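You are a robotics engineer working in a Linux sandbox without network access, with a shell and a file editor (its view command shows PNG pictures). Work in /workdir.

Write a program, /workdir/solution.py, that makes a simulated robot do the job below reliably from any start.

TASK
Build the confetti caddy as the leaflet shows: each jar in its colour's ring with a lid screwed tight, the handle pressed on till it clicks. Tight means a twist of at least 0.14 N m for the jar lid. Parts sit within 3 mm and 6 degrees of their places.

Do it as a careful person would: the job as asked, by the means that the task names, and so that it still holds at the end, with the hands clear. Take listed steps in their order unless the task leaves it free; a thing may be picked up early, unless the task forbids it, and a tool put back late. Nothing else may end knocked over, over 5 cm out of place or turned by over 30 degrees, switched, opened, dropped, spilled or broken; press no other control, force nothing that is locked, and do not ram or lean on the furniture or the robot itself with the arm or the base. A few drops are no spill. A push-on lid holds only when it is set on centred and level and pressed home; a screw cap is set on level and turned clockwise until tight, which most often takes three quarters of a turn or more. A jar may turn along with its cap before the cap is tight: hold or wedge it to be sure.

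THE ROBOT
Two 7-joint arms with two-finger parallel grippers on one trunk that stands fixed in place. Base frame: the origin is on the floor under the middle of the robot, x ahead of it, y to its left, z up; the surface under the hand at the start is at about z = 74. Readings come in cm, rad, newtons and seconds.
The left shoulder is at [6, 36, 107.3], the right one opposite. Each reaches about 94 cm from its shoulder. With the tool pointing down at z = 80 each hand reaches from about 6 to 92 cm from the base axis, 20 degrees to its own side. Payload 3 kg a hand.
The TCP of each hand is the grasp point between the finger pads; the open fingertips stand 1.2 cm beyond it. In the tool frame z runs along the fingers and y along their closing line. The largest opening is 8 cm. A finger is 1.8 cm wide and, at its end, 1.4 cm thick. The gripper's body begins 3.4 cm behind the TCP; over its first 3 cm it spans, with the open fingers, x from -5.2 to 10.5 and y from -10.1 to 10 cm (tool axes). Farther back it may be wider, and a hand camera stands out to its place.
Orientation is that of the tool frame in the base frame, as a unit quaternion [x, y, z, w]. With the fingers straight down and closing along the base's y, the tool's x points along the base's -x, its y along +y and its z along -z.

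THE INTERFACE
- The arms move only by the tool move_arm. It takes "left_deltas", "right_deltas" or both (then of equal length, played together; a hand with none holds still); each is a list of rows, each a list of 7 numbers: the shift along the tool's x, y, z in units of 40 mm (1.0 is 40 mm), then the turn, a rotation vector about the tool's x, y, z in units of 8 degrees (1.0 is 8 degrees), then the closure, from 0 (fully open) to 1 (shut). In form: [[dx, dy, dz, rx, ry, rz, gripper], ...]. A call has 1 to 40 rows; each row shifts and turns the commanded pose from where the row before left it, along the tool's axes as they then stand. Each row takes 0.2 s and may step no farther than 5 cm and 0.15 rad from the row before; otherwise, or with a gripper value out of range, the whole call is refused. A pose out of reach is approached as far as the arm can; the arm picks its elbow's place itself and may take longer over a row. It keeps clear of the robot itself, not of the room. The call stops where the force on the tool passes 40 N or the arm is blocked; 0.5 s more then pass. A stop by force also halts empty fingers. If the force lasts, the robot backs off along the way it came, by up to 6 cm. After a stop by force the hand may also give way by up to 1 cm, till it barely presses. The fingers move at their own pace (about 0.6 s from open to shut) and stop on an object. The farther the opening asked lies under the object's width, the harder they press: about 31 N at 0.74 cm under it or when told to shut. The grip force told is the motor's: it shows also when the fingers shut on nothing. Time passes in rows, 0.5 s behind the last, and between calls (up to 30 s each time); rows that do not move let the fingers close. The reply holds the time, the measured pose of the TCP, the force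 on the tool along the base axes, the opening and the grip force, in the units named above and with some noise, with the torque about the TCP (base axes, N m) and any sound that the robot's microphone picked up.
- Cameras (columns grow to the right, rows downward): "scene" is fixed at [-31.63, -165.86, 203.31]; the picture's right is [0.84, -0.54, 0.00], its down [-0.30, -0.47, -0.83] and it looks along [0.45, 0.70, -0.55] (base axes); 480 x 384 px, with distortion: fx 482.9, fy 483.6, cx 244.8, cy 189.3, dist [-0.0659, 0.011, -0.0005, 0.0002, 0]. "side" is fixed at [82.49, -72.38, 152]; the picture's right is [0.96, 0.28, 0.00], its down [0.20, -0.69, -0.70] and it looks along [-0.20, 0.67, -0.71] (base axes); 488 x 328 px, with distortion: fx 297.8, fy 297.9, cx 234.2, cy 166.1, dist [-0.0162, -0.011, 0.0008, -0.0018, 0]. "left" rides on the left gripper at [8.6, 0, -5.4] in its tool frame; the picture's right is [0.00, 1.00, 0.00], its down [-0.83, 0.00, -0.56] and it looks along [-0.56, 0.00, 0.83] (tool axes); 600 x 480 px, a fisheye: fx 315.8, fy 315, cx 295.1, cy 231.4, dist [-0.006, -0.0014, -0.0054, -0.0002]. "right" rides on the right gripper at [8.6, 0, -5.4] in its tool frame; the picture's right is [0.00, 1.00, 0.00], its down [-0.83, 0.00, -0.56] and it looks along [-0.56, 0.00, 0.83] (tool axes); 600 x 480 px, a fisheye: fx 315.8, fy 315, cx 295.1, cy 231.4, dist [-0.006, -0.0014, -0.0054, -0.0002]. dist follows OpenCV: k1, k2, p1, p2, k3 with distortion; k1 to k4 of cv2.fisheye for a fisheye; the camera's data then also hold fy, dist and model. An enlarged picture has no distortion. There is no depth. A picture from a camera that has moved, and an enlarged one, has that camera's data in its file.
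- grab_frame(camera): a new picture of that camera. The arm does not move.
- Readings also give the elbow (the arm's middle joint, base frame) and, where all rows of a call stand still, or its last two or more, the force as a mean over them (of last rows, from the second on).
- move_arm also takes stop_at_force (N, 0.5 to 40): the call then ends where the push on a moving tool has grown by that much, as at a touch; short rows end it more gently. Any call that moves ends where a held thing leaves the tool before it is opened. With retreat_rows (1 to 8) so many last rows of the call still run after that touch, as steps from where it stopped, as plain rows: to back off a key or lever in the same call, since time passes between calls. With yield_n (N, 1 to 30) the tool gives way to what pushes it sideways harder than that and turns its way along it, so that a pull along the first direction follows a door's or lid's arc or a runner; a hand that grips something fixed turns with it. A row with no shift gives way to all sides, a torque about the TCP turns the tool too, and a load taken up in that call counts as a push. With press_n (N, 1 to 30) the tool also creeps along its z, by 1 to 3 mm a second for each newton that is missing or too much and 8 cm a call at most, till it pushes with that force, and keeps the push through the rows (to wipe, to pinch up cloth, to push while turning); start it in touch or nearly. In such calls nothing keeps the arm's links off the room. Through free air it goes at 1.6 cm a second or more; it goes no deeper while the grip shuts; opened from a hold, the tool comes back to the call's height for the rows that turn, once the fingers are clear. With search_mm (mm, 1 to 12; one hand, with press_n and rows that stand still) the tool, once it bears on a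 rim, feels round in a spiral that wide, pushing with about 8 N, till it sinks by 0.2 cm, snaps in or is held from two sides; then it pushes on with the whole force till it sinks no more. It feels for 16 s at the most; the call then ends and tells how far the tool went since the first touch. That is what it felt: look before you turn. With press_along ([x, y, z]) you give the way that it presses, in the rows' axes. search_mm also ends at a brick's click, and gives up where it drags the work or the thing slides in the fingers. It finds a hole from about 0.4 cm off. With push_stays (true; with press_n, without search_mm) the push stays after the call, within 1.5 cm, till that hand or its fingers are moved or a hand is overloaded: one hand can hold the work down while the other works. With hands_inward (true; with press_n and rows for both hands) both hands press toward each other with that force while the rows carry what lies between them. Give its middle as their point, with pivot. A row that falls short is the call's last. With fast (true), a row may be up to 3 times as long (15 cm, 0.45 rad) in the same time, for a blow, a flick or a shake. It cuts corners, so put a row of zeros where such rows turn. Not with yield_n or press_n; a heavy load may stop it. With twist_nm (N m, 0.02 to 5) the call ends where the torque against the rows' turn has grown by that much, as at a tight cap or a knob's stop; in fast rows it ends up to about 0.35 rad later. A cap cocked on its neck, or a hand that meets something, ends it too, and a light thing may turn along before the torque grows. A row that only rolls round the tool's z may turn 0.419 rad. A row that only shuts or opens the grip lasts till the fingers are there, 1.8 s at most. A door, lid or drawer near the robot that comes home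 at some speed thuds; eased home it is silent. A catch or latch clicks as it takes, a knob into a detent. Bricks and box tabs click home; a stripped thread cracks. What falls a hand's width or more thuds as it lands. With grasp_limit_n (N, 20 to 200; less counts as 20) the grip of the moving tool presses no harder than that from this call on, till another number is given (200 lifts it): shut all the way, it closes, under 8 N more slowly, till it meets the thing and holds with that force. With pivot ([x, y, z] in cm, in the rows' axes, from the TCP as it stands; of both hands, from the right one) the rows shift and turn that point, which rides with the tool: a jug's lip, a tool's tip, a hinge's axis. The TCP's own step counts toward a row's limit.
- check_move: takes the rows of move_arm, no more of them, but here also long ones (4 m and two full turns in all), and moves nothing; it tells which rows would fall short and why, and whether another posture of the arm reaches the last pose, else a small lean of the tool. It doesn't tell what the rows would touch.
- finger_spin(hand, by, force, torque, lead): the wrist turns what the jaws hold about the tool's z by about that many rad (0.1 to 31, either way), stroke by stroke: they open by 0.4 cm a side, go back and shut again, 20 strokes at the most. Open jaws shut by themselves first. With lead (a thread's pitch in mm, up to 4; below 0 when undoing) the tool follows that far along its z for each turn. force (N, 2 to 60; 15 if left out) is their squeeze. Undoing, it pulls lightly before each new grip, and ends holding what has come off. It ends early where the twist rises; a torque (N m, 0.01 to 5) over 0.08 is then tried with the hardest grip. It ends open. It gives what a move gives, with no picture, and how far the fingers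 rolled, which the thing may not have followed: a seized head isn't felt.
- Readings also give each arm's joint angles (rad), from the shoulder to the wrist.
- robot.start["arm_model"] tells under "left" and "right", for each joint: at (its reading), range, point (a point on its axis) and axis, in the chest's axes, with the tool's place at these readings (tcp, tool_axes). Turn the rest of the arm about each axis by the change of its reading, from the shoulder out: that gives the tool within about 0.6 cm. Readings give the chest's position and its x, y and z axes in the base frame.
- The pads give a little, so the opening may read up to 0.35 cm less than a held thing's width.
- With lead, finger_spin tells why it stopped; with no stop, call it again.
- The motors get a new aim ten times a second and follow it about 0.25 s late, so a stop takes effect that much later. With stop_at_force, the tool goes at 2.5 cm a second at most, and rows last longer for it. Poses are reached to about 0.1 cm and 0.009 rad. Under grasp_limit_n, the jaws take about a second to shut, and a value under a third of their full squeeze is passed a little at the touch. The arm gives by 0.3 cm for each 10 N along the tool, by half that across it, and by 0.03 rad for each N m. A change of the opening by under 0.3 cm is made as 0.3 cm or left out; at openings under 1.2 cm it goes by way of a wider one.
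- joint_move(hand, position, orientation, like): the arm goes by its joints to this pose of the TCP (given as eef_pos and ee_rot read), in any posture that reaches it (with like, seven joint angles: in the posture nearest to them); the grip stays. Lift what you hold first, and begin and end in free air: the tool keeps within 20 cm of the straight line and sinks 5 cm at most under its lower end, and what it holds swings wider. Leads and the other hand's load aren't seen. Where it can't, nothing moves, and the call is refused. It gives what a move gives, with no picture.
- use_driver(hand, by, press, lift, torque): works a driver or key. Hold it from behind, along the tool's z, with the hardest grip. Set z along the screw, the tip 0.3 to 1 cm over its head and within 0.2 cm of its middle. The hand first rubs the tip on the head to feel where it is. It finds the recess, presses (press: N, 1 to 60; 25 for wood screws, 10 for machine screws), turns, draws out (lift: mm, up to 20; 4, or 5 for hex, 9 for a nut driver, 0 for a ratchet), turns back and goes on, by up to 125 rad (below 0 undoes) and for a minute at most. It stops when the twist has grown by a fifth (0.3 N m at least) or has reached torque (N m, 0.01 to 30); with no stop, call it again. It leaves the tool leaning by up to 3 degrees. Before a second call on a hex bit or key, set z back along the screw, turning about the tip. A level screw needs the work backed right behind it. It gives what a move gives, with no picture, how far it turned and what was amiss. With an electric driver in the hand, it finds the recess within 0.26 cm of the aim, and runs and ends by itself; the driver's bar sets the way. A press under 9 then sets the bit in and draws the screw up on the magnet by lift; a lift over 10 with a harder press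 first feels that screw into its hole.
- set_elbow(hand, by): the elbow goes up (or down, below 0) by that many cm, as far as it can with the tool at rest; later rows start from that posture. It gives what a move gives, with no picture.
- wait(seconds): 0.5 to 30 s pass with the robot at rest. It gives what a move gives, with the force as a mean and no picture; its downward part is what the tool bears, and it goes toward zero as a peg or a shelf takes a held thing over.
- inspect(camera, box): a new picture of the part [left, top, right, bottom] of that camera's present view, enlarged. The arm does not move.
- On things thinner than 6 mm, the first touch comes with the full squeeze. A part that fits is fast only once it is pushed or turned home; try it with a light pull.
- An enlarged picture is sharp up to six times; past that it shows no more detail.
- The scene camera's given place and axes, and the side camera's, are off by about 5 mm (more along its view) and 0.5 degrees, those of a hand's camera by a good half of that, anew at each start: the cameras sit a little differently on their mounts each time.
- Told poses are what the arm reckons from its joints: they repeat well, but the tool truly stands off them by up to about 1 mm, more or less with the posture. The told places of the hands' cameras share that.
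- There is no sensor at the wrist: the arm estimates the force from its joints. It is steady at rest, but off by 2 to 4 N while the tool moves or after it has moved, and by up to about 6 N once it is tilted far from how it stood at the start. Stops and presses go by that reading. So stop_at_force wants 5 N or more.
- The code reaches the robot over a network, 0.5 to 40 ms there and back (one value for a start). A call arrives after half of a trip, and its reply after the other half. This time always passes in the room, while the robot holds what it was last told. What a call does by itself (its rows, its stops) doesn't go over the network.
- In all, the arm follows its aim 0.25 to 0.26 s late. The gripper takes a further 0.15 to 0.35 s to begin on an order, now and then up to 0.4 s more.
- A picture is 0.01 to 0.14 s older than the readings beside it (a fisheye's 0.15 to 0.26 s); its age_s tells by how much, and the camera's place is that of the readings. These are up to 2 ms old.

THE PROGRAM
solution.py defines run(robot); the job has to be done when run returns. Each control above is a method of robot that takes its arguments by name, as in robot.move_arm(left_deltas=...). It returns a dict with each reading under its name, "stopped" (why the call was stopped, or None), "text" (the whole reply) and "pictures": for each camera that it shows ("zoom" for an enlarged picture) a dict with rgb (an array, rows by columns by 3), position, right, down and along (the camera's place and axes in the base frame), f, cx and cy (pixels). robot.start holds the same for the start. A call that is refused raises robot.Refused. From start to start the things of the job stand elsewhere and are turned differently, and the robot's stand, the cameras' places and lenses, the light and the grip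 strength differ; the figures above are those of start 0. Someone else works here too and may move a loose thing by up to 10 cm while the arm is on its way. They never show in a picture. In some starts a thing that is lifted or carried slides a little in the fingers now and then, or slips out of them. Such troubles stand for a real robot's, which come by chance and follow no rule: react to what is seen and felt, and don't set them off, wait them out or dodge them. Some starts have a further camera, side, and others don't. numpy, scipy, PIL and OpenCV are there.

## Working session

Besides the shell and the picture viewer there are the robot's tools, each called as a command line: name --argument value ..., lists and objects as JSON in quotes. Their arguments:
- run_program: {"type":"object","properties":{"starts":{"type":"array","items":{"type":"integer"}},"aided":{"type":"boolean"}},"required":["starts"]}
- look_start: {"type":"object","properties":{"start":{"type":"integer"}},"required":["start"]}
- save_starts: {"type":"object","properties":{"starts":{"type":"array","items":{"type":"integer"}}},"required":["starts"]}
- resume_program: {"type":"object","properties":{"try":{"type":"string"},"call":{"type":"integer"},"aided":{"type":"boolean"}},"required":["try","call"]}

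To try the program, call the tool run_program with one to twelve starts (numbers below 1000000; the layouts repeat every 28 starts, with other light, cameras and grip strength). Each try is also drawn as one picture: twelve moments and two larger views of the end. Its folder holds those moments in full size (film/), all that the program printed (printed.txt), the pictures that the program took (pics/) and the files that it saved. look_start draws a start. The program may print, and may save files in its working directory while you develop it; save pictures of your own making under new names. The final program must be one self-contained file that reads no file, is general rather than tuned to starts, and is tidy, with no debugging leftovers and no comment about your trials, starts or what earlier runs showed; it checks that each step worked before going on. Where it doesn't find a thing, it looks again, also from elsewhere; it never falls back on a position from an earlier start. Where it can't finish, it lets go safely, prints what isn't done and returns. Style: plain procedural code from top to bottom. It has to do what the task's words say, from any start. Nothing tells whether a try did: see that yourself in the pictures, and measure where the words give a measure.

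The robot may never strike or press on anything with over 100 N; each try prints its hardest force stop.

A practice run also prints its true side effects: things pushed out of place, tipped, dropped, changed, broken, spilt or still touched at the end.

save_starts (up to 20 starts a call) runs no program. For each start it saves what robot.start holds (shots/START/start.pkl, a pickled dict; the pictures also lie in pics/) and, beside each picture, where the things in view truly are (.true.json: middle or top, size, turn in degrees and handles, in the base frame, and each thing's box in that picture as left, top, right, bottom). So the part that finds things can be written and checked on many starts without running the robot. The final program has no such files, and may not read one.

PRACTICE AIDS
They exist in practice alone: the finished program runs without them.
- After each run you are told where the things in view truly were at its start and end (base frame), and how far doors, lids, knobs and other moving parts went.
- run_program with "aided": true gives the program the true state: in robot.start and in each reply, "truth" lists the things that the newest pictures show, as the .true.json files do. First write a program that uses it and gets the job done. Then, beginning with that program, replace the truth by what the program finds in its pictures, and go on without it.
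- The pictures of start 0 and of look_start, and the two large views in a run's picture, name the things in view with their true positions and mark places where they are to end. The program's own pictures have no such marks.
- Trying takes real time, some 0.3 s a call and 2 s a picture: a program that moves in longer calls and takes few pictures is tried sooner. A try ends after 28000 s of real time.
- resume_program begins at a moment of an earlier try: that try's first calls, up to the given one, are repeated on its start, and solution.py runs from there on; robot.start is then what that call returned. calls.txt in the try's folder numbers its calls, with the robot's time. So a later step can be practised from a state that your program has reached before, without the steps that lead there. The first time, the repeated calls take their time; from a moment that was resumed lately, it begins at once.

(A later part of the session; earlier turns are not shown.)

```bash
cd /workdir && cat src/20_find.py src/30_arms.py
```

```text
# ---------------------------------------------------------------- finding the parts

def slabs(*skipped):
    """What lies flat on the table: (pose of the top's middle, half sizes)."""
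    plates = [part for part in parts if part['kind'] == 'plate' and not any(part is other for other in skipped)]
    return [(scene[name], *SLABS[name][:2]) for name in SLABS if name in scene] + [(part['pose'], 6.25, 12.5) for part in plates]


def ground(points):
    """The height of the table, or of what lies flat on it, under some points."""
    return np.max([np.where((np.abs((points - p) @ R)[..., :2] < size).all(-1), p[2], TABLE) for (p, R), *size in slabs()], 0)


def part_in(name):
    return next((part for part in parts if part['seat'] == name), None)


def seat_for(name):
    _, place, height, depth, mark = SEATS[name]
    p, R = compose(scene['base'], (np.array([*place, height - BASE_TOP]), LEVEL))
    return dict(name=name, pose=(p, R), depth=depth, mark=mark)


def resting(kind, places, R):
    """The middles of a part that rests at these places in this attitude."""
    axis = R[:, 2]
    lowest = LOOKS[kind] @ [unit(axis[2] * axis - UP), axis]
    lowest = lowest[lowest[:, 2].argmin()]
    height = ground(places + lowest)
    if axis[2] > .99 and kind == 'pillar':
        height = height - .9 * (height > MAT_TOP + .5)
    if axis[2] > .99 and kind in TOOL_HOLES:
        height = np.minimum(height, MAT_TOP)
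    return np.concatenate([places[..., :2], (height - lowest[2])[..., None]], -1)


def colour_map(view, colours):
    """1 where the picture has one of these colours, 0 elsewhere."""
    if 'colours' not in view['fields']:
        tints = tint(cv2.medianBlur(view['rgb'], 5)) - scene['wood'][view['hand']]
        view['fields']['colours'] = np.argmin([((tints - np.float32(t)) ** 2).sum(2) for t in TINTS.values()], 0)
    if colours not in view['fields']:
        shown = np.array([name in colours for name in TINTS], np.float32)
        view['fields'][colours] = shown[view['fields']['colours']] + 0 * view['smooth'][..., 0]
    return view['fields'][colours]


def colour_share(colours, views, points):
    """The share of the views in which each point has one of these colours."""
    votes = np.array([sample(colour_map(view, colours), project(view, points)) for view in views])
    return np.nansum(votes, 0) / np.maximum(np.isfinite(votes).sum(0), min(len(views), 2))


def spine(kind, pose, count=5):
    return pose[0][..., None, :] + np.linspace(-.28, .28, count)[:, None] * LENGTHS[kind] * pose[1][:, 2]


def within(part, points, margin):
    local = (points - part['pose'][0]) @ part['pose'][1]
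    heights = np.clip(local[..., 2], *LOOKS[part['kind']][[0, -1], 1] * .9)
    return (np.hypot(local[..., 0], local[..., 1]) < radius_at(LOOKS[part['kind']], heights) + margin) \
        & (np.abs(local[..., 2]) < LENGTHS[part['kind']] / 2 + margin)


def best_views(views, point, count):
    """The nearest views that show a point."""
    showing = [view for view in views if np.isfinite(sample(view['smooth'], project(view, point))).all()]
    return sorted(showing, key=lambda view: np.linalg.norm(view['eye'] - point))[:count]


def search(kind, colours, views, attitudes):
    """Tries a kind of part all over the work surface; gives the poses that match the pictures, the best first."""
    mat = scene['mat']
    places = mat[0] + flat_grid(0, SLABS['mat'][0] + 11, SLABS['mat'][1] + 11, .3).reshape(-1, 3) @ mat[1].T
    middles = resting(kind, places, attitudes[0])
    free = colour_share(colours, views, middles) > .55
    for part in parts:
        free[free] = ~within(part, middles[free], .2)
    places, found = places[free], []
    tiles = np.floor(places[:, :2] / 4) @ [1, 1000]
    for R in attitudes:
        middles = resting(kind, places, R)
        likely = colour_share(colours, views, spine(kind, (middles, R))).mean(1) > .65
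        for tile in np.unique(tiles[likely]):
            centres = middles[likely & (tiles == tile)]
            scores = sum(edge_scores(view, kind, R, centres, .15) for view in best_views(views, centres.mean(0), 4)) / 4
            found.append((np.max(scores), (centres[np.argmax(scores)], R)))
    kept = []
    for score, pose in sorted(found, key=lambda pair: -pair[0]):
        if score > .15 and sum(np.linalg.norm(pose[0] - other[0]) < 2 for other in kept) < 2:
            kept.append(pose)
    return kept


def settle(kind, pose, views):
    """Fits a resting part to the pictures; gives its pose and how well it matches."""
    upright = abs(pose[1][2, 2]) > .99
    pose = fit(kind, pose, views, [.4, .4, .05, 0, 0, 0] if upright else [.5, .5, .3, .15, .15, .15])
    return pose, match(kind, pose, views)


def attitudes_at(kind, degrees):
    bearings = np.radians(np.arange(0, 180 if (kind, degrees) == ('pillar', 90) else 360, 45 if kind == 'lid' else 15))
    return [tipped(np.radians(degrees), bearing) for bearing in (bearings if degrees % 180 else [0])]


def find_parts(kind, colours, count, views):
    """Adds the parts of a kind that are not known yet, trying the likeliest attitudes first."""
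    rounds = {'lid': [(0, 20), (90,)], 'handle': [(0, 87)], 'jar': [(0,), (90, 78, 66, 54)]}.get(kind, [(0,), (90, 75, 60)])
    wanted = lambda: count - sum((part['kind'], part['colours']) == (kind, colours) for part in parts)
    for tilts in rounds:
        if wanted():
            poses = [pose for tilt in tilts for pose in search(kind, colours, views, attitudes_at(kind, tilt))[:25]]
            fits = [settle(kind, pose, best_views(views, pose[0], 4)) for pose in poses]
            for pose, quality in sorted(fits, key=lambda pair: -pair[1] - .05 * (abs(pair[0][1][2, 2]) > .999)):
                overlaps = any(within(part, spine(kind, pose), .3).any() for part in parts)
                if DEBUG and not overlaps: LOG.append((kind, tilts, wanted(), pose, quality))
                if wanted() and quality > .3 and not overlaps:
                    parts.append(dict(kind=kind, colours=colours, pose=pose, name=kind, seat=None))
# ---------------------------------------------------------------- moving the arms

def tool_pose(hand):
    return np.array(readings[hand + '_eef_pos'], float), Rotation.from_quat(readings[hand + '_ee_rot']).as_matrix()


def pointing(yaw, tilt=0, bearing=0):
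    """A tool orientation: straight down and rolled by yaw, then tilted so that the fingers point toward a bearing."""
    return tipped(-tilt, bearing) @ turn(UP * yaw) @ DOWN


def raised(pose, height):
    return pose[0] + UP * height, pose[1]


def posture(hand, p, R):
    """For tool poses: how far the arm is stretched, whether its wrist can take them, the wrist's place and the forearm's way."""
    dot = lambda a, b: (a * b).sum(-1, keepdims=True)
    along, shoulder = R[..., 2], SHOULDERS[hand]
    outward = unit(p - 20.7 * along - shoulder)
    offset = -unit(outward - dot(outward, along) * along)
    for _ in range(8):
        wrist = p - 20.7 * along + 8.8 * offset
        stretch, way = np.linalg.norm(wrist - shoulder, axis=-1, keepdims=True), unit(wrist - shoulder)
        bend = np.arccos(np.clip((stretch ** 2 + 39.3 ** 2 - 32.7 ** 2) / (2 * stretch * 39.3), -1, 1)) + .21
        forearm = np.cos(bend) * way - np.sin(bend) * unit(UP - way[..., 2:] * way)
        offset = unit(offset - unit(forearm - dot(forearm, along) * along))
    roll = -SIDE[hand] * np.arctan2(dot(np.cross(offset, R[..., 0]), along), dot(offset, R[..., 0]))
    roll = (roll + 1.25 * np.pi) % (2 * np.pi) - np.pi
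    easy = (np.abs(roll) < 2.65) & (dot(forearm, along) < .95) & (dot(offset, outward * [1, 1, 0]) < 0) & (stretch > 26)
    return stretch[..., 0], easy[..., 0], wrist, forearm


def tilt_and_yaw(hand, pose):
    """Splits an orientation into tilt and yaw; the yaw wraps round where the wrist's roll ends."""
    p, R = pose
    tilt = swing(-UP, R[:, 2])
    level = turn(-tilt) @ R
    middle = np.arctan2(*(p - SHOULDERS[hand])[1::-1]) - SIDE[hand] * np.pi / 4
    return np.append(tilt, (np.arctan2(-level[1, 0], -level[0, 0]) - middle + np.pi) % (2 * np.pi) - np.pi + middle)


def line(hand, start, end, step=4.5):
    """The poses along a straight move that starts and ends gently."""
    a, b = tilt_and_yaw(hand, start), tilt_and_yaw(hand, end)
    steps = max(np.linalg.norm(end[0] - start[0]) / step, (np.linalg.norm((b - a)[:3]) + abs((b - a)[3])) / .14)
    count = int(1.25 * steps) + 1
    shares = np.cumsum(np.minimum(np.minimum(np.arange(count) + 1, count - np.arange(count)), max(count / 5, 1)))
    return [(start[0] + (end[0] - start[0]) * t, turn((a + (b - a) * t)[:3]) @ pointing((a + (b - a) * t)[3]))
            for t in shares / shares[-1]]


def rows_for(hand, path):
    poses = [tool_pose(hand), *path]
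    steps = [compose(invert(a), b) for a, b in zip(poses, poses[1:])]
    return [[*(p / 4).tolist(), *(Rotation.from_matrix(R).as_rotvec(degrees=True) / 8).tolist(), closures[hand]]
            for p, R in steps]


def play(robot, paths, **options):
    """Takes the hands along their paths; tells why they were stopped, if they were."""
    count = max(len(path) for path in paths.values())
    rows = {hand: rows_for(hand, path + path[-1:] * (count - len(path))) for hand, path in paths.items()}
    for first in range(0, count, 40):
        readings.update(robot.move_arm(**{hand + '_deltas': rows[hand][first:first + 40] for hand in rows}, **options))
        log_move(paths, options)  #dbg
        if readings['stopped']:
            break
    return readings['stopped']


def move(robot, **routes):
    """Moves the hands through free air by way of the given poses."""
    paths = {}
    for hand, route in routes.items():
        paths[hand] = []
        for start, end in zip([tool_pose(hand), *route], route):
            paths[hand] += line(hand, start, end) + [end]
    stopped = play(robot, paths)
    for hand, route in routes.items():
        p, R = compose(invert(route[-1]), tool_pose(hand))
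        if stopped or np.linalg.norm(p) > 1.2 or Rotation.from_matrix(R).magnitude() > .08:
            raise Trouble(f'the {hand} arm did not get to its aim')


def feel(robot, hand, end, force, step=.4):
    """Moves slowly toward a pose until the tool meets something; tells whether it did."""
    return bool(play(robot, {hand: line(hand, tool_pose(hand), end, step)}, stop_at_force=force))


def set_grip(robot, hand, width, **options):
    closures[hand] = float(np.clip(1 - width / 8, 0, 1))
    play(robot, {hand: [tool_pose(hand)]}, **options)
    return readings[hand + '_gripper_width']


def wide_view(robot, hand):
    return make_view(robot.grab_frame(camera=hand)['pictures'][hand], hand, readings[hand + '_gripper_width'])


def close_view(robot, hand, point, radius):
    """An enlarged picture of what lies within a radius of a point."""
    lens, (p, R) = robot.start['pictures'][hand], tool_pose(hand)
    camera = dict(eye=p + R @ CAMERA_PLACE, axes=CAMERA_AXES @ R.T, f=(lens['f'], lens['f']),
                  middle=(lens['cx'], lens['cy']), fisheye=lens['dist'])
    size = np.array(lens['rgb'].shape[1::-1])
    half = np.clip(lens['f'] * np.arctan(radius / np.linalg.norm(point - camera['eye'])), 50, size.min() / 2 - 5)
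    middle = np.clip(project(camera, point), half, size - half)
    box = [int(x) for x in (*(middle - half), *(middle + half))]
    return make_view(robot.inspect(camera=hand, box=box)['pictures']['zoom'], hand, readings[hand + '_gripper_width'])
```

```bash
cd /workdir && cat src/40_plan.py; cat tmp/dev.py
```

```text
# ---------------------------------------------------------------- keeping clear of things

def block(pose, half_x, half_y, radius, top):
    """An obstacle: a rounded rectangle that reaches from the floor up to top."""
    return [*pose[0][:2], np.arctan2(pose[1][1, 0], pose[1][0, 0]), half_x, half_y, radius, top]


def wall(distance, top):
    """Keeps the hands out of the space behind the mat, where the leaflet and the bins stand."""
    return block(compose(scene['mat'], (np.array([SLABS['mat'][0] + distance + 30, 0, 0]), LEVEL)), 30, 90, 0, top)


def obstacles(*skipped):
    blocks = [block(scene['mat'], 200, 200, 0, TABLE), block(scene['base'], 0, 0, .7, POST_TOP)]
    blocks += [wall(distance, top) for distance, top in ((5.4, 77), (6.7, 82), (8.5, 87), (10.3, 92), (12, 130))]
    blocks += [block(pose, half_x, half_y, .2, pose[0][2]) for pose, half_x, half_y in slabs(*skipped)]
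    for part in parts:
        if not any(part is other for other in skipped):
            p, R = part['pose']
            for radius, low, high in BULK[part['kind']]:
                ends = p + np.outer([low, high], R[:, 2])
                run = (ends[1] - ends[0])[:2]
                flat = (ends.mean(0), turn(UP * np.arctan2(run[1], run[0])))
                top = ends[:, 2].max() + radius * np.hypot(*R[:2, 2])
                rounding = radius * abs(R[2, 2])
                blocks.append(block(flat, np.hypot(*run) / 2, radius - rounding, rounding + .3, top + .05))
    return np.array(blocks, np.float32)


def distances(points, blocks):
    """How far each point is from the nearest obstacle."""
    x, y, yaw, half_x, half_y, radius, top = np.asarray(blocks, np.float32).T
    dx, dy, dz = (points[..., i, None].astype(np.float32) - c for i, c in enumerate((x, y, top)))
    signed = lambda a, b: np.hypot(np.maximum(a, 0), np.maximum(b, 0)) + np.minimum(np.maximum(a, b), 0)
    flat = signed(np.abs(dx * np.cos(yaw) + dy * np.sin(yaw)) - half_x, np.abs(dy * np.cos(yaw) - dx * np.sin(yaw)) - half_y)
    return signed(flat - radius, dz).min(-1)


def hand_points(width):
    """Points on the gripper in the tool frame, and the room that each of them needs."""
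    boxes = hand_boxes(width)
    fingers = np.vstack([box_points(low, high, .8) for low, high in boxes[:6]])
    body = np.vstack([*(box_points(low, high, 1.5) for low, high in boxes[6:]),
                      *(circle_edges(0, 0, z, 4.4)[:, :3] for z in (-10.5, -12.5, -14.5, -17))])
    return np.vstack([fingers, body]), np.repeat([.15, .5], [len(fingers), len(body)])


def surface(kind):
    """Points on a part, in its own frame."""
    points = [circle_edges(0, 0, z, radius, 16)[:, :3] for radius, low, high in BULK[kind]
              for z in np.linspace(low, high, int((high - low) / .5) + 2)]
    return np.vstack(points + [box_points((-6.25, -12.5, -.6), (6.25, 12.5, 0), 1.5)] * (kind == 'plate'))


def room(hand, tool, points, needs, blocks):
    """How much more room than they need the gripper, its load and the arm have at a tool pose."""
    _, _, wrist, forearm = posture(hand, *tool)
    arm = np.array([tool[0] - 20.7 * tool[1][:, 2], wrist, wrist - 10 * forearm, wrist - 20 * forearm])
    return min((distances(tool[0] + points @ tool[1].T, blocks) - needs).min(), distances(arm, blocks).min() - 7)


def travel(robot, hand, goal):
    """Goes up, across above everything in the way, and down to a tool pose."""
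    points, needs = hand_points(max(readings[hand + '_gripper_width'], 8 * (1 - closures[hand])))
    load = loads.get(hand)
    if load:
        carried = load['grasp'][0] + surface(load['kind']) @ load['grasp'][1].T
        points, needs = np.vstack([points, carried]), np.append(needs, np.full(len(carried), .5))
    blocks, start = np.vstack([obstacles(*loads.values()), wall(2, 83)]), tool_pose(hand)
    for level, back in itertools.product(np.arange(max(start[0][2], goal[0][2]), 125, 2), (0, 8)):
        tops = [(np.array([p[0] - b, p[1], level]), R) for (p, R), b in ((start, 0), (start, back), (goal, back), (goal, 0))]
        if all(room(hand, pose, points, needs, blocks) > 1.2 for pose in line(hand, tops[1], tops[2], 2)):
            route = [*tops, goal]
            return move(robot, **{hand: [b for a, b in zip([start, *route], route) if b is goal or not np.allclose(a[0], b[0])
                                         or not np.allclose(a[1], b[1])]})
    raise Trouble(f'no free way for the {hand} hand')


def park(robot, hand):
    place = np.array([min(scene['base'][0][0] - 16, 52), scene['base'][0][1] + 42 * SIDE[hand], 100])
    if np.linalg.norm(tool_pose(hand)[0] - place) > 12:
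        travel(robot, hand, (place, DOWN))


# ---------------------------------------------------------------- choosing grasps

def grasps(kind):
    """The ways to hold a part: (its pose in the tool frame, the width gripped, how much less good the hold is)."""
    points, found = surface(kind), []
    for height, width, steepest, penalty in GRIPS[kind]:
        boxes = hand_boxes(width + .1) + np.repeat([0, .3], [6, 5])[:, None, None] * [[-1], [1]]
        for pitch in np.radians(np.arange(-steepest, steepest + 1, 7.5)):
            R = turn([0, pitch, 0]) @ DOWN
            # The fingertips must not reach past the underside of a lying part.
            shy = max(0, .9 * (abs(R[0, 2]) + abs(R[2, 2])) - width / 2 + .27) * (abs(pitch) > .7)
            p = UP * .25 - height * R[:, 2] + shy * np.sign(R[2, 0]) * R[:, 0]
            placed = (p + points @ R.T)[:, None]
            if not ((placed > boxes[:, 0]) & (placed < boxes[:, 1])).all(2).any():
                found.append(((p, R), width, penalty + shy))
    return found


def tool_choices(pose, grasp):
    """The tool poses all round a part's axis that hold it in a given way."""
    p, R = pose
    if abs(R[2, 2]) < .995:
        R = tipped(tilt_of(pose), np.arctan2(R[1, 2], R[0, 2])) @ turn(UP * np.arctan2(R[1, 2], R[0, 2]))
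    R = R @ turn(AROUND[:, None] * UP) @ grasp[1].T
    return p - R @ grasp[0], R


def grasp_costs(part, pose, ways):
    """How awkward it is to hold a part at a pose: by hand, way of holding, and turn round the part's axis."""
    blocks = obstacles(part, *part.get('on', []))
    blocks = blocks[[distances(pose[0], [b]) < 25 for b in blocks]]
    costs = np.full((2, len(ways), len(AROUND)), np.inf)
    for g, (grasp, width, penalty) in enumerate(ways):
        places, Rs = tool_choices(pose, grasp)
        points, needs = hand_points(width + OPENING)
        tilts = np.arccos(np.clip(-Rs[:, 2, 2], -1, 1))
        postures = [posture(hand, places, Rs) for hand in HANDS]
        usable = [easy & (stretch < 71.6) & (tilts < 1.2) for stretch, easy, _, _ in postures]
        for a in np.flatnonzero(np.any(usable, 0)):
            placed = places[a] + points @ Rs[a].T
            if placed[:, 2].min() < TABLE:
                continue
            spare, behind = distances(placed, blocks) - needs, distances(placed, [wall(2, 83)])
            if spare.min() < 0:
                continue
            cost = penalty + 3 * tilts[a] ** 2 + 3 * Rs[a, 2, 1] ** 2 + .2 * (1 + Rs[a, 0, 0])
            cost += max(0, 1 - behind.min()) + 6 * max(0, .5 - behind[np.abs(points[:, 1]) > 5.2].min())
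            cost += max(0, 1 - spare[placed[:, 2] > pose[0][2] - .3].min()) ** 2 * 2 + 4 * max(0, .15 - spare.min())
            for h, (stretch, _, wrist, _) in enumerate(postures):
                if usable[h][a] and distances(wrist[a], blocks) > 7:
                    costs[h, g, a] = cost + max(0, stretch[a] - 67) ** 3 / 20
    return costs


def rests_for(part, lying):
    """Free places where a part can be put down to be taken up again in another way, or by the other hand."""
    kind, blocks = part['kind'], obstacles(part)
    spots = scene['base'][0] + np.array([(x, y, 0) for x in (-15.5, -11) for y in range(-24, 25, 4)]) @ scene['base'][1].T
    free = np.minimum(distances(spots * [1, 1, 0] + UP * 75.2, blocks[blocks[:, 6] > 75]), 8) - np.abs(spots[:, 1]) / 20
    chosen = []
    for spot in spots[np.argsort(-free)]:
        if len(chosen) < 3 and all(np.linalg.norm(spot - other) > 7 for other in chosen):
            chosen.append(spot)
    if lying:
        attitudes = [tipped(np.radians(LYING[kind]), bearing) for bearing in np.arange(8) * np.pi / 4] if kind in LYING else []
    else:
        attitudes = [LEVEL] * (kind in ('jar', 'lid', 'handle'))
    poses = [(resting(kind, spot, R), R) for spot in chosen[:2 if lying else 3] for R in attitudes]
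    rests = [dict(pose=pose, depth=0, mark=None) for pose in poses
             if distances(pose[0] + surface(kind) @ pose[1].T, blocks[blocks[:, 6] > 75]).min() > 1]
    holes = [seat_for(name) for name in SEATS if kind in SEATS[name][0] and not lying and not part_in(name)]
    return rests + holes * (kind in ('pillar', 'pen', 'scoop'))


def plan(part, seat):
    """The next move that brings a part toward its seat, by way of two rests at most. None if there is no way."""
    ways = grasps(part['kind'])
    over_turns = lambda costs: costs if part['kind'] == 'plate' else costs.min(2, keepdims=True)
    starts = [part['pose']] + [(part['pose'][0], part['pose'][1] @ DOWN)] * (part['kind'] == 'pillar')
    firsts = [grasp_costs(part, pose, ways) for pose in starts]
    stops = [seat]
    tables = [grasp_costs(part, seat['pose'], ways)]
    best = (np.inf,)
    for stage in range(3):
        if stage:
            more = rests_for(part, lying=stage == 2)
            stops, tables = stops + more, tables + [grasp_costs(part, rest['pose'], ways) for rest in more]
        links = np.array([[(over_turns(a) + over_turns(b)).min() + REGRASP for b in tables] for a in tables])
        onward = np.minimum(links[:, 0], (links + links[:, 0]).min(1))
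        onward[0] = 0
        for start, first in zip(starts, firsts):
            for stop, table, rest in zip(stops, tables, onward):
                total = over_turns(first) + over_turns(table) + rest
                if total.min() < best[0]:
                    best = total.min(), np.unravel_index(total.argmin(), total.shape), start, first, stop, table
        if best[0] < REGRASP * (1 + 2 * stage):
            break
    if np.isinf(best[0]):
        return None
    cost, (h, g, a), start, first, stop, table = best
    turns = [a, a] if part['kind'] == 'plate' else [first[h, g].argmin(), table[h, g].argmin()]
    take, give = (tool_choices(pose, ways[g][0])[1][i] for pose, i in zip((start, stop['pose']), turns))
    return dict(cost=cost, hand=HANDS[h], grasp=ways[g][0], width=ways[g][1], start=start, stop=stop, take=take, give=give,
                arc=np.isfinite(table[h, g]))


import sys,glob,json,numpy as np,cv2,time
from scipy.spatial.transform import Rotation
np.set_printoptions(precision=3,suppress=True,linewidth=200)
def loadp(path):
    c=json.load(open(path[:-4]+'.json')); c['rgb']=cv2.imread(path)[:,:,::-1].copy(); return c
def save(p,rgb): cv2.imwrite(p,np.ascontiguousarray(np.clip(rgb,0,255).astype(np.uint8)[:,:,::-1]))
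def grid(ims,cols,size=None):
    if size: ims=[cv2.resize(i,size,interpolation=cv2.INTER_CUBIC) for i in ims]
    ims=list(ims)
    while len(ims)%cols: ims.append(ims[0]*0)
    return np.vstack([np.hstack(ims[i:i+cols]) for i in range(0,len(ims),cols)])
UP=np.array([0.,0,1]); HANDS=('left','right')
def turn(v): return Rotation.from_rotvec(v).as_matrix()
def unit(v): return v/(np.linalg.norm(v,axis=-1,keepdims=True)+1e-12)
def overlay(v,items,c=None,rad=None,size=500,flip=True):
    im=v['rgb']; k=size/max(im.shape[:2]); o=np.zeros(2)
    if c is not None:
        u=project(v,np.array(c,float)); r=rad/np.linalg.norm(c-v['eye'])*v['f'][0]; k=size/2/r; o=u-r
    im=cv2.warpAffine(im,np.array([[k,0,-k*o[0]],[0,k,-k*o[1]]],float),(size,size),flags=cv2.INTER_CUBIC)
    for kind,ps in items:
        for u in (project(v,edges(kind,ps,v['eye'],.15)[0])-o)*k:
            if abs(u).max()<5000: cv2.circle(im,tuple(int(x*16) for x in u),13,(0,255,0) if kind!='jar' else (255,0,0),-1,cv2.LINE_AA,4)
    return im[::-1,::-1].copy() if flip else im
def load_src(*names):
    for f in sorted(glob.glob('src/*.py')):
        if not names or any(n in f for n in names): exec(compile(open(f).read(),f,'exec'),globals())
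def survey017(d):
    L=json.load(open(d+'log.json')); scene.clear(); parts.clear(); mounts.update(left=np.zeros(6),right=np.zeros(6))
    W=[make_view(loadp(f),'left' if 'left' in f else 'right',8) for f in sorted(glob.glob(d+'pics/*_left.png')+glob.glob(d+'pics/*_right.png'))]
    Z=[make_view(loadp(f),HANDS[i//3],8) for i,f in enumerate(sorted(glob.glob(d+'pics/*zoom.png')))]
    return L['truth'],W,Z
import pickle,os
def survey(d,cache=True):
    L=json.load(open(d+'log.json')); scene.clear(); parts.clear(); mounts.update(left=np.zeros(6),right=np.zeros(6))
    W=[make_view(loadp(f),'left' if 'left' in f else 'right',8) for f in sorted(glob.glob(d+'pics/*_left.png')+glob.glob(d+'pics/*_right.png'))]
    zs=sorted(glob.glob(d+'pics/*zoom.png'))
    Z=[make_view(loadp(f),HANDS[i//3],8) for i,f in enumerate(zs[-6:])]
    X=[make_view(loadp(f),'right',8) for f in zs[:-6]]
    if cache and os.path.exists(d+'cal.pkl'):
        m,base,mat=pickle.load(open(d+'cal.pkl','rb')); mounts.update(m)
    else:
        mat,s=find_slab('mat',W[4:6],np.array([65,0]),45,75,np.radians(np.arange(-12,13,2)))
        base,s2=find_slab('base',W[4:6],mat[0],17,44,np.radians(np.arange(-12,13,2)))
        base=lock_on('base',base,W[4:8],2,.25,turn(np.arange(-.3,.31,.02)[:,None]*UP))
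        base,n=calibrate(W[2:]+Z,base); base,n=calibrate(W[2:]+Z,base)
        mat=lock_on('mat',(mat[0],base[1]),W[2:10],2,.25); mat=fit('mat',mat,W[2:10],[1,1,0,0,0,.01])
        pickle.dump((dict(mounts),base,mat),open(d+'cal.pkl','wb'))
    for v in W+Z+X: apply_mount(v)
    scene.update(base=base,mat=mat)
    return L['truth'],W,Z,X
SURVEYS=sorted(glob.glob('runs/01[78]_start*/'),key=lambda d:int(d.split('start')[1][:-1]))
def why(part,pose,n=4,pitch=None):
    blocks=obstacles(part,*part.get('on',[])); res=[]
    for grasp,width,pen in grasps(part['kind']):
        if pitch and abs(np.degrees(np.arctan2(-grasp[1][0,2],-grasp[1][2,2]))-pitch)>1: continue
        P,Rs=tool_choices(pose,grasp); pts,needs=hand_points(width+OPENING)
        for hand in HANDS:
            st,easy,wr,_=posture(hand,P,Rs)
            for a in np.flatnonzero((-Rs[:,2,2]>np.cos(1.2))&(st<74)):
                pl=P[a]+pts@Rs[a].T; sp=distances(pl,blocks)-needs; i=sp.argmin(); be=distances(pl,[wall(2,83)])[abs(pts[:,1])>5.2].min()
                m=min(sp[i],71.6-st[a],0.5 if easy[a] else -1.5,distances(wr[a],blocks)-7)
                res.append((m,hand,grasp,Rs[a],st[a],easy[a],sp[i],pts[i],pl[i],be))
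    for m,hand,g,R,st,e,sp,pt,pl,be in sorted(res,key=lambda r:-r[0])[:n]:
        j=np.argmin([distances(pl,[b]) for b in blocks])
        print('   %.2f %s h%.1f tilt %d yaw %d L%.1f easy%d spare %.2f pt %s behind %.1f'%(m,hand,-(g[0]-UP*.25)@g[1][:,2],np.degrees(np.arccos(min(1,-R[2,2]))),np.degrees(np.arctan2(-R[1,0],-R[0,0])),st,e,sp,pt.round(1),be),'arm %.1f'%(distances(posture(hand,pl-R@pt,R)[2],blocks)-7),'obst',(blocks[j,:2]-scene['base'][0][:2]).round(1),blocks[j,6])
```

View /workdir/start0/pics/000_side.png

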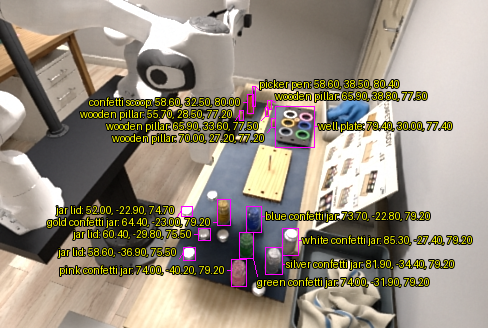

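```bash
cd /workdir && cat tmp/t13.py; echo ------; cat tmp/t16.py; echo ------; cat exp/s1.py; ls runs; ls exp; cat tmp/mont.py
```

```text
exec(open('tmp/dev.py').read()); load_src('00','10','20'); DEBUG=True
KN={'wooden pillar':'pillar','confetti scoop':'scoop','picker pen':'pen','jar lid':'lid'}
sel=[d for d in SURVEYS if len(sys.argv)==1 or d.split('start')[1][:-1] in sys.argv[1:]]
for d in sel:
    T,W,Z,X=survey(d); base=scene['base']; V=W[2:10]; LOG=[]; t0=time.time()
    get=lambda v,P: sample(v['smooth'],project(v,np.array(P,float)))
    scene['wood']={h:np.nanmedian(np.vstack([tint(get(v,flat_grid(base[0],5,11,1).reshape(-1,3))) for v in W[2:] if v['hand']==h]),0) for h in HANDS}
    pl=np.array([t for t in T if t['name']=='well plate'][0]['centre'])
    scene['rack']=(np.r_[pl[:2]+[-13.5,1],76],LEVEL); scene['stand']=(np.r_[pl[:2]+[-20.8,5.5],77],LEVEL)
    out=[]
    for kind,colours,count in STOCK:
        t1=time.time(); LOG=[]; find_parts(kind,colours,count,V); L=[l for l in LOG if l[0]==kind]
        got=[l for l in L if any(p['pose'] is l[3] for p in parts)]; rest=[l for l in L if not any(p['pose'] is l[3] for p in parts)]
        out.append('%s%s %.2f/%.2f %.0f'%((colours[0] if kind=='jar' else kind)[:3],'' if len(got)==count else '!!%d'%len(got),min([l[4] for l in got]+[9]),max([l[4] for l in rest]+[0]),time.time()-t1))
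    err=[]
    for t in T:
        if t['name']=='well plate': continue
        k=KN.get(t['name'],'jar'); e=min([np.linalg.norm(p['pose'][0]-t['centre']) for p in parts if p['kind']==k]+[99])
        if e>.25: err.append((k,t['centre'],float(round(e,2))))
    print(d[9:],' | '.join(out),err,flush=True)
    pickle.dump(parts,open(d+'parts.pkl','wb'))
    if len(sel)==1: save('tmp/m.png',grid([overlay(W[i],[(p['kind'],p['pose']) for p in parts],size=800)[160:] for i in (4,5,6,7)],2))
------
exec(open('tmp/dev.py').read()); load_src('00','10','20','30','40')
V=os.environ.get('V')
KN={'wooden pillar':'pillar','confetti scoop':'scoop','picker pen':'pen','jar lid':'lid','well plate':'plate'}
def level(R):
    a=R[:,2]; 
    if abs(a[2])>.999: return R
    y=unit(np.cross(UP,a)); return np.column_stack([np.cross(y,a),y,a])
def desc(R): return '%d/%d'%(np.degrees(np.arccos(min(1,-R[2,2]))),np.degrees(np.arctan2(-R[1,0],-R[0,0])))
for d in [d for d in SURVEYS if len(sys.argv)==1 or d.split('start')[1][:-1] in sys.argv[1:]]:
    T=json.load(open(d+'log.json'))['truth']; m,base,mat=pickle.load(open(d+'cal.pkl','rb')); scene.clear(); scene.update(base=base,mat=mat)
    pl=np.array([t for t in T if t['name']=='well plate'][0]['centre'])
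    scene['rack']=(np.r_[pl[:2]+[-13.5,1],76],LEVEL); scene['stand']=(np.r_[pl[:2]+[-20.8,5.5],77],LEVEL)
    parts[:]=pickle.load(open(d+'parts.pkl','rb')); parts.append(dict(kind='plate',pose=(pl-[0,0,.8],LEVEL),colours=None))
    wh=['white','silver']
    for p in parts:
        p['seat']=None; p['pose']=(p['pose'][0],level(p['pose'][1])); p['name']=(wh.pop() if p['colours']==('white',) else p['colours'][0])+' jar' if p['kind']=='jar' else p['kind']
    out=[]; t0=time.time()
    parts[:]=[p for p in parts if (p['pose'][0]-base[0])[0]<21]
    todo=list(SEATS); post={}
    while todo:
        name=todo.pop(0); seat=seat_for(name); kind=SEATS[name][0][0]
        c=[p for p in parts if p['kind']==kind and not p['seat'] and (kind!='jar' or p['name']==name)]
        if not c: out.append(name+':none'); continue
        c.sort(key=lambda p:(tilt_of(p['pose'])>.1,np.linalg.norm(p['pose'][0]-seat['pose'][0]))); p=c[0]; s=''
        if kind=='jar' and name not in post and plan(p,seat) is None:
            post[name]=1; todo.insert(sum('jar' in t for t in todo),name); continue
        for k in range(4):
            if kind=='lid': p['on']=[q for q in parts if q['seat']==name.replace('lid','jar')]
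            P=plan(p,seat)
            if P is None:
                if kind!='handle' or os.environ.get('H'): print(d,name); why(p,p['pose']); kind=='pillar' and why(p,seat['pose'],8,-67.5)
                ws=grasps(kind); a=grasp_costs(p,p['pose'],ws); b=grasp_costs(p,seat['pose'],ws); pit=lambda c:sorted({(round(-w[0][0]@w[0][1][:,2]+.25*w[0][1][2,2],1).item(),int(np.degrees(np.arctan2(-w[0][1][0,2],-w[0][1][2,2])))) for w,x in zip(ws,c.min((0,2))) if x<99})
                s+='FAIL %s %s pick %s place %s'%((p['pose'][0]-base[0]*[1,1,0]).round(1),p['pose'][1][:,2].round(2),pit(a)[:12],pit(b)[:6]); break
            s+='%s %s>%s %.1f%s'%(P['hand'][0].upper(),desc(P['take']),desc(P['give']),P['cost'],' arc%d'%P['arc'].sum() if kind=='lid' else '')
            p['pose']=P['stop']['pose'][0],level(P['stop']['pose'][1])
            if P['stop'] is seat: break
            s+=' ~%s~ '%P['stop'].get('name','%d'%np.degrees(tilt_of(p['pose'])))
        p['pose']=seat['pose']; p['seat']=name
        if 'FAIL' in s or (V and (k or P['cost']>3 or (kind=='lid' and P['arc'].sum()<10))): out.append(name+': '+s)
    print(d[9:],base[0][:2].round(0),'%.0fs'%(time.time()-t0),'\n    '.join(out),flush=True)
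------
def run(robot):
    begin(robot); t0=time.time(); log=[]
    pl=[t for t in robot.start['truth'] if t['name']=='well plate'][0]['centre']
    B=np.array([pl[0]-5.5,pl[1]-29.3,0])
    def rec(h,kind):
        p,R=pose(h); m=arm(h,p,R); q=S['r'][h+'_joint angles']
        log.append(dict(hand=h,kind=kind,p=p.tolist(),R=R.tolist(),q=q,elbow=S['r'][h+'_elbow']))
        if kind=='cal': print(h,p,q,np.round(m[:3],2))
    def shot(h): robot.grab_frame(camera=h); rec(h,'wide')
    for dx,dy in [(-19,40),(-19,17),(-3,17),(-3,40)]:
        go(**{h:(B+[dx,dy*SIDE[h],97],tool(0)) for h in HANDS})
        for h in HANDS: shot(h)
    for h in HANDS:
        o='left' if h=='right' else 'right'; s=SIDE[h]
        for k,(yaw,tilt,back,z) in enumerate([(-90*s,10,2,99),(-20*s,25,16,94),(50*s,0,4,99)]):
            R=tool(yaw,tilt,-25*s); p=B+[0,0,z]-back*np.array([np.cos(np.radians(yaw)),np.sin(np.radians(yaw)),0])
            while arm(h,p,R)[0]>70: p[:2]+=unit(shoulder(h)-p)[:2]
            go(**{h:(p,R)},**({o:([45,40*SIDE[o],102],tool(0))} if k==0 else {}))
            zoom(h,B+[0,0,76.6],14); rec(h,'cal'); shot(h)
    json.dump(dict(log=log,truth=robot.start['truth']),open('log.json','w'))
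    print('real',time.time()-t0,'sim',S['r']['time'])
003_start0
004_start0
005_start0
006_start0
007_start13
008_start13
009_start13
010_start13
011_start13
012_start13
013_start13
014_start13
015_start13
016_start13
017_start1
017_start10
017_start11
017_start12
017_start2
017_start20
017_start22
017_start24
017_start25
017_start26
017_start27
017_start3
018_start0
018_start13
018_start4
018_start5
018_start6
018_start7
018_start8
018_start9
core.py
e1.py
e2.py
e3.py
e4.py
e5.py
e6.py
e7.py
e8.py
lib.py
s1.py
s2.py
import cv2,glob,sys,numpy as np,os
# usage: mont.py out cols size files...
out,cols,size=sys.argv[1],int(sys.argv[2]),int(sys.argv[3])
ims=[]
for f in sys.argv[4:]:
    im=cv2.imread(f)
    if 'pics/' in f and ('left' in f or 'right' in f or 'zoom' in f): im=cv2.rotate(im,cv2.ROTATE_180)
    s=size/max(im.shape[:2]); im=cv2.resize(im,None,fx=s,fy=s,interpolation=cv2.INTER_AREA if s<1 else cv2.INTER_CUBIC)
    c=np.zeros((size,size,3),np.uint8); c[:im.shape[0],:im.shape[1]]=im[:size,:size]
    cv2.putText(c,os.path.basename(f)[:-4],(5,18),0,0.6,(0,255,255),2); ims.append(c)
while len(ims)%cols: ims.append(ims[0]*0)
cv2.imwrite(out,np.vstack([np.hstack(ims[i:i+cols]) for i in range(0,len(ims),cols)]))
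```

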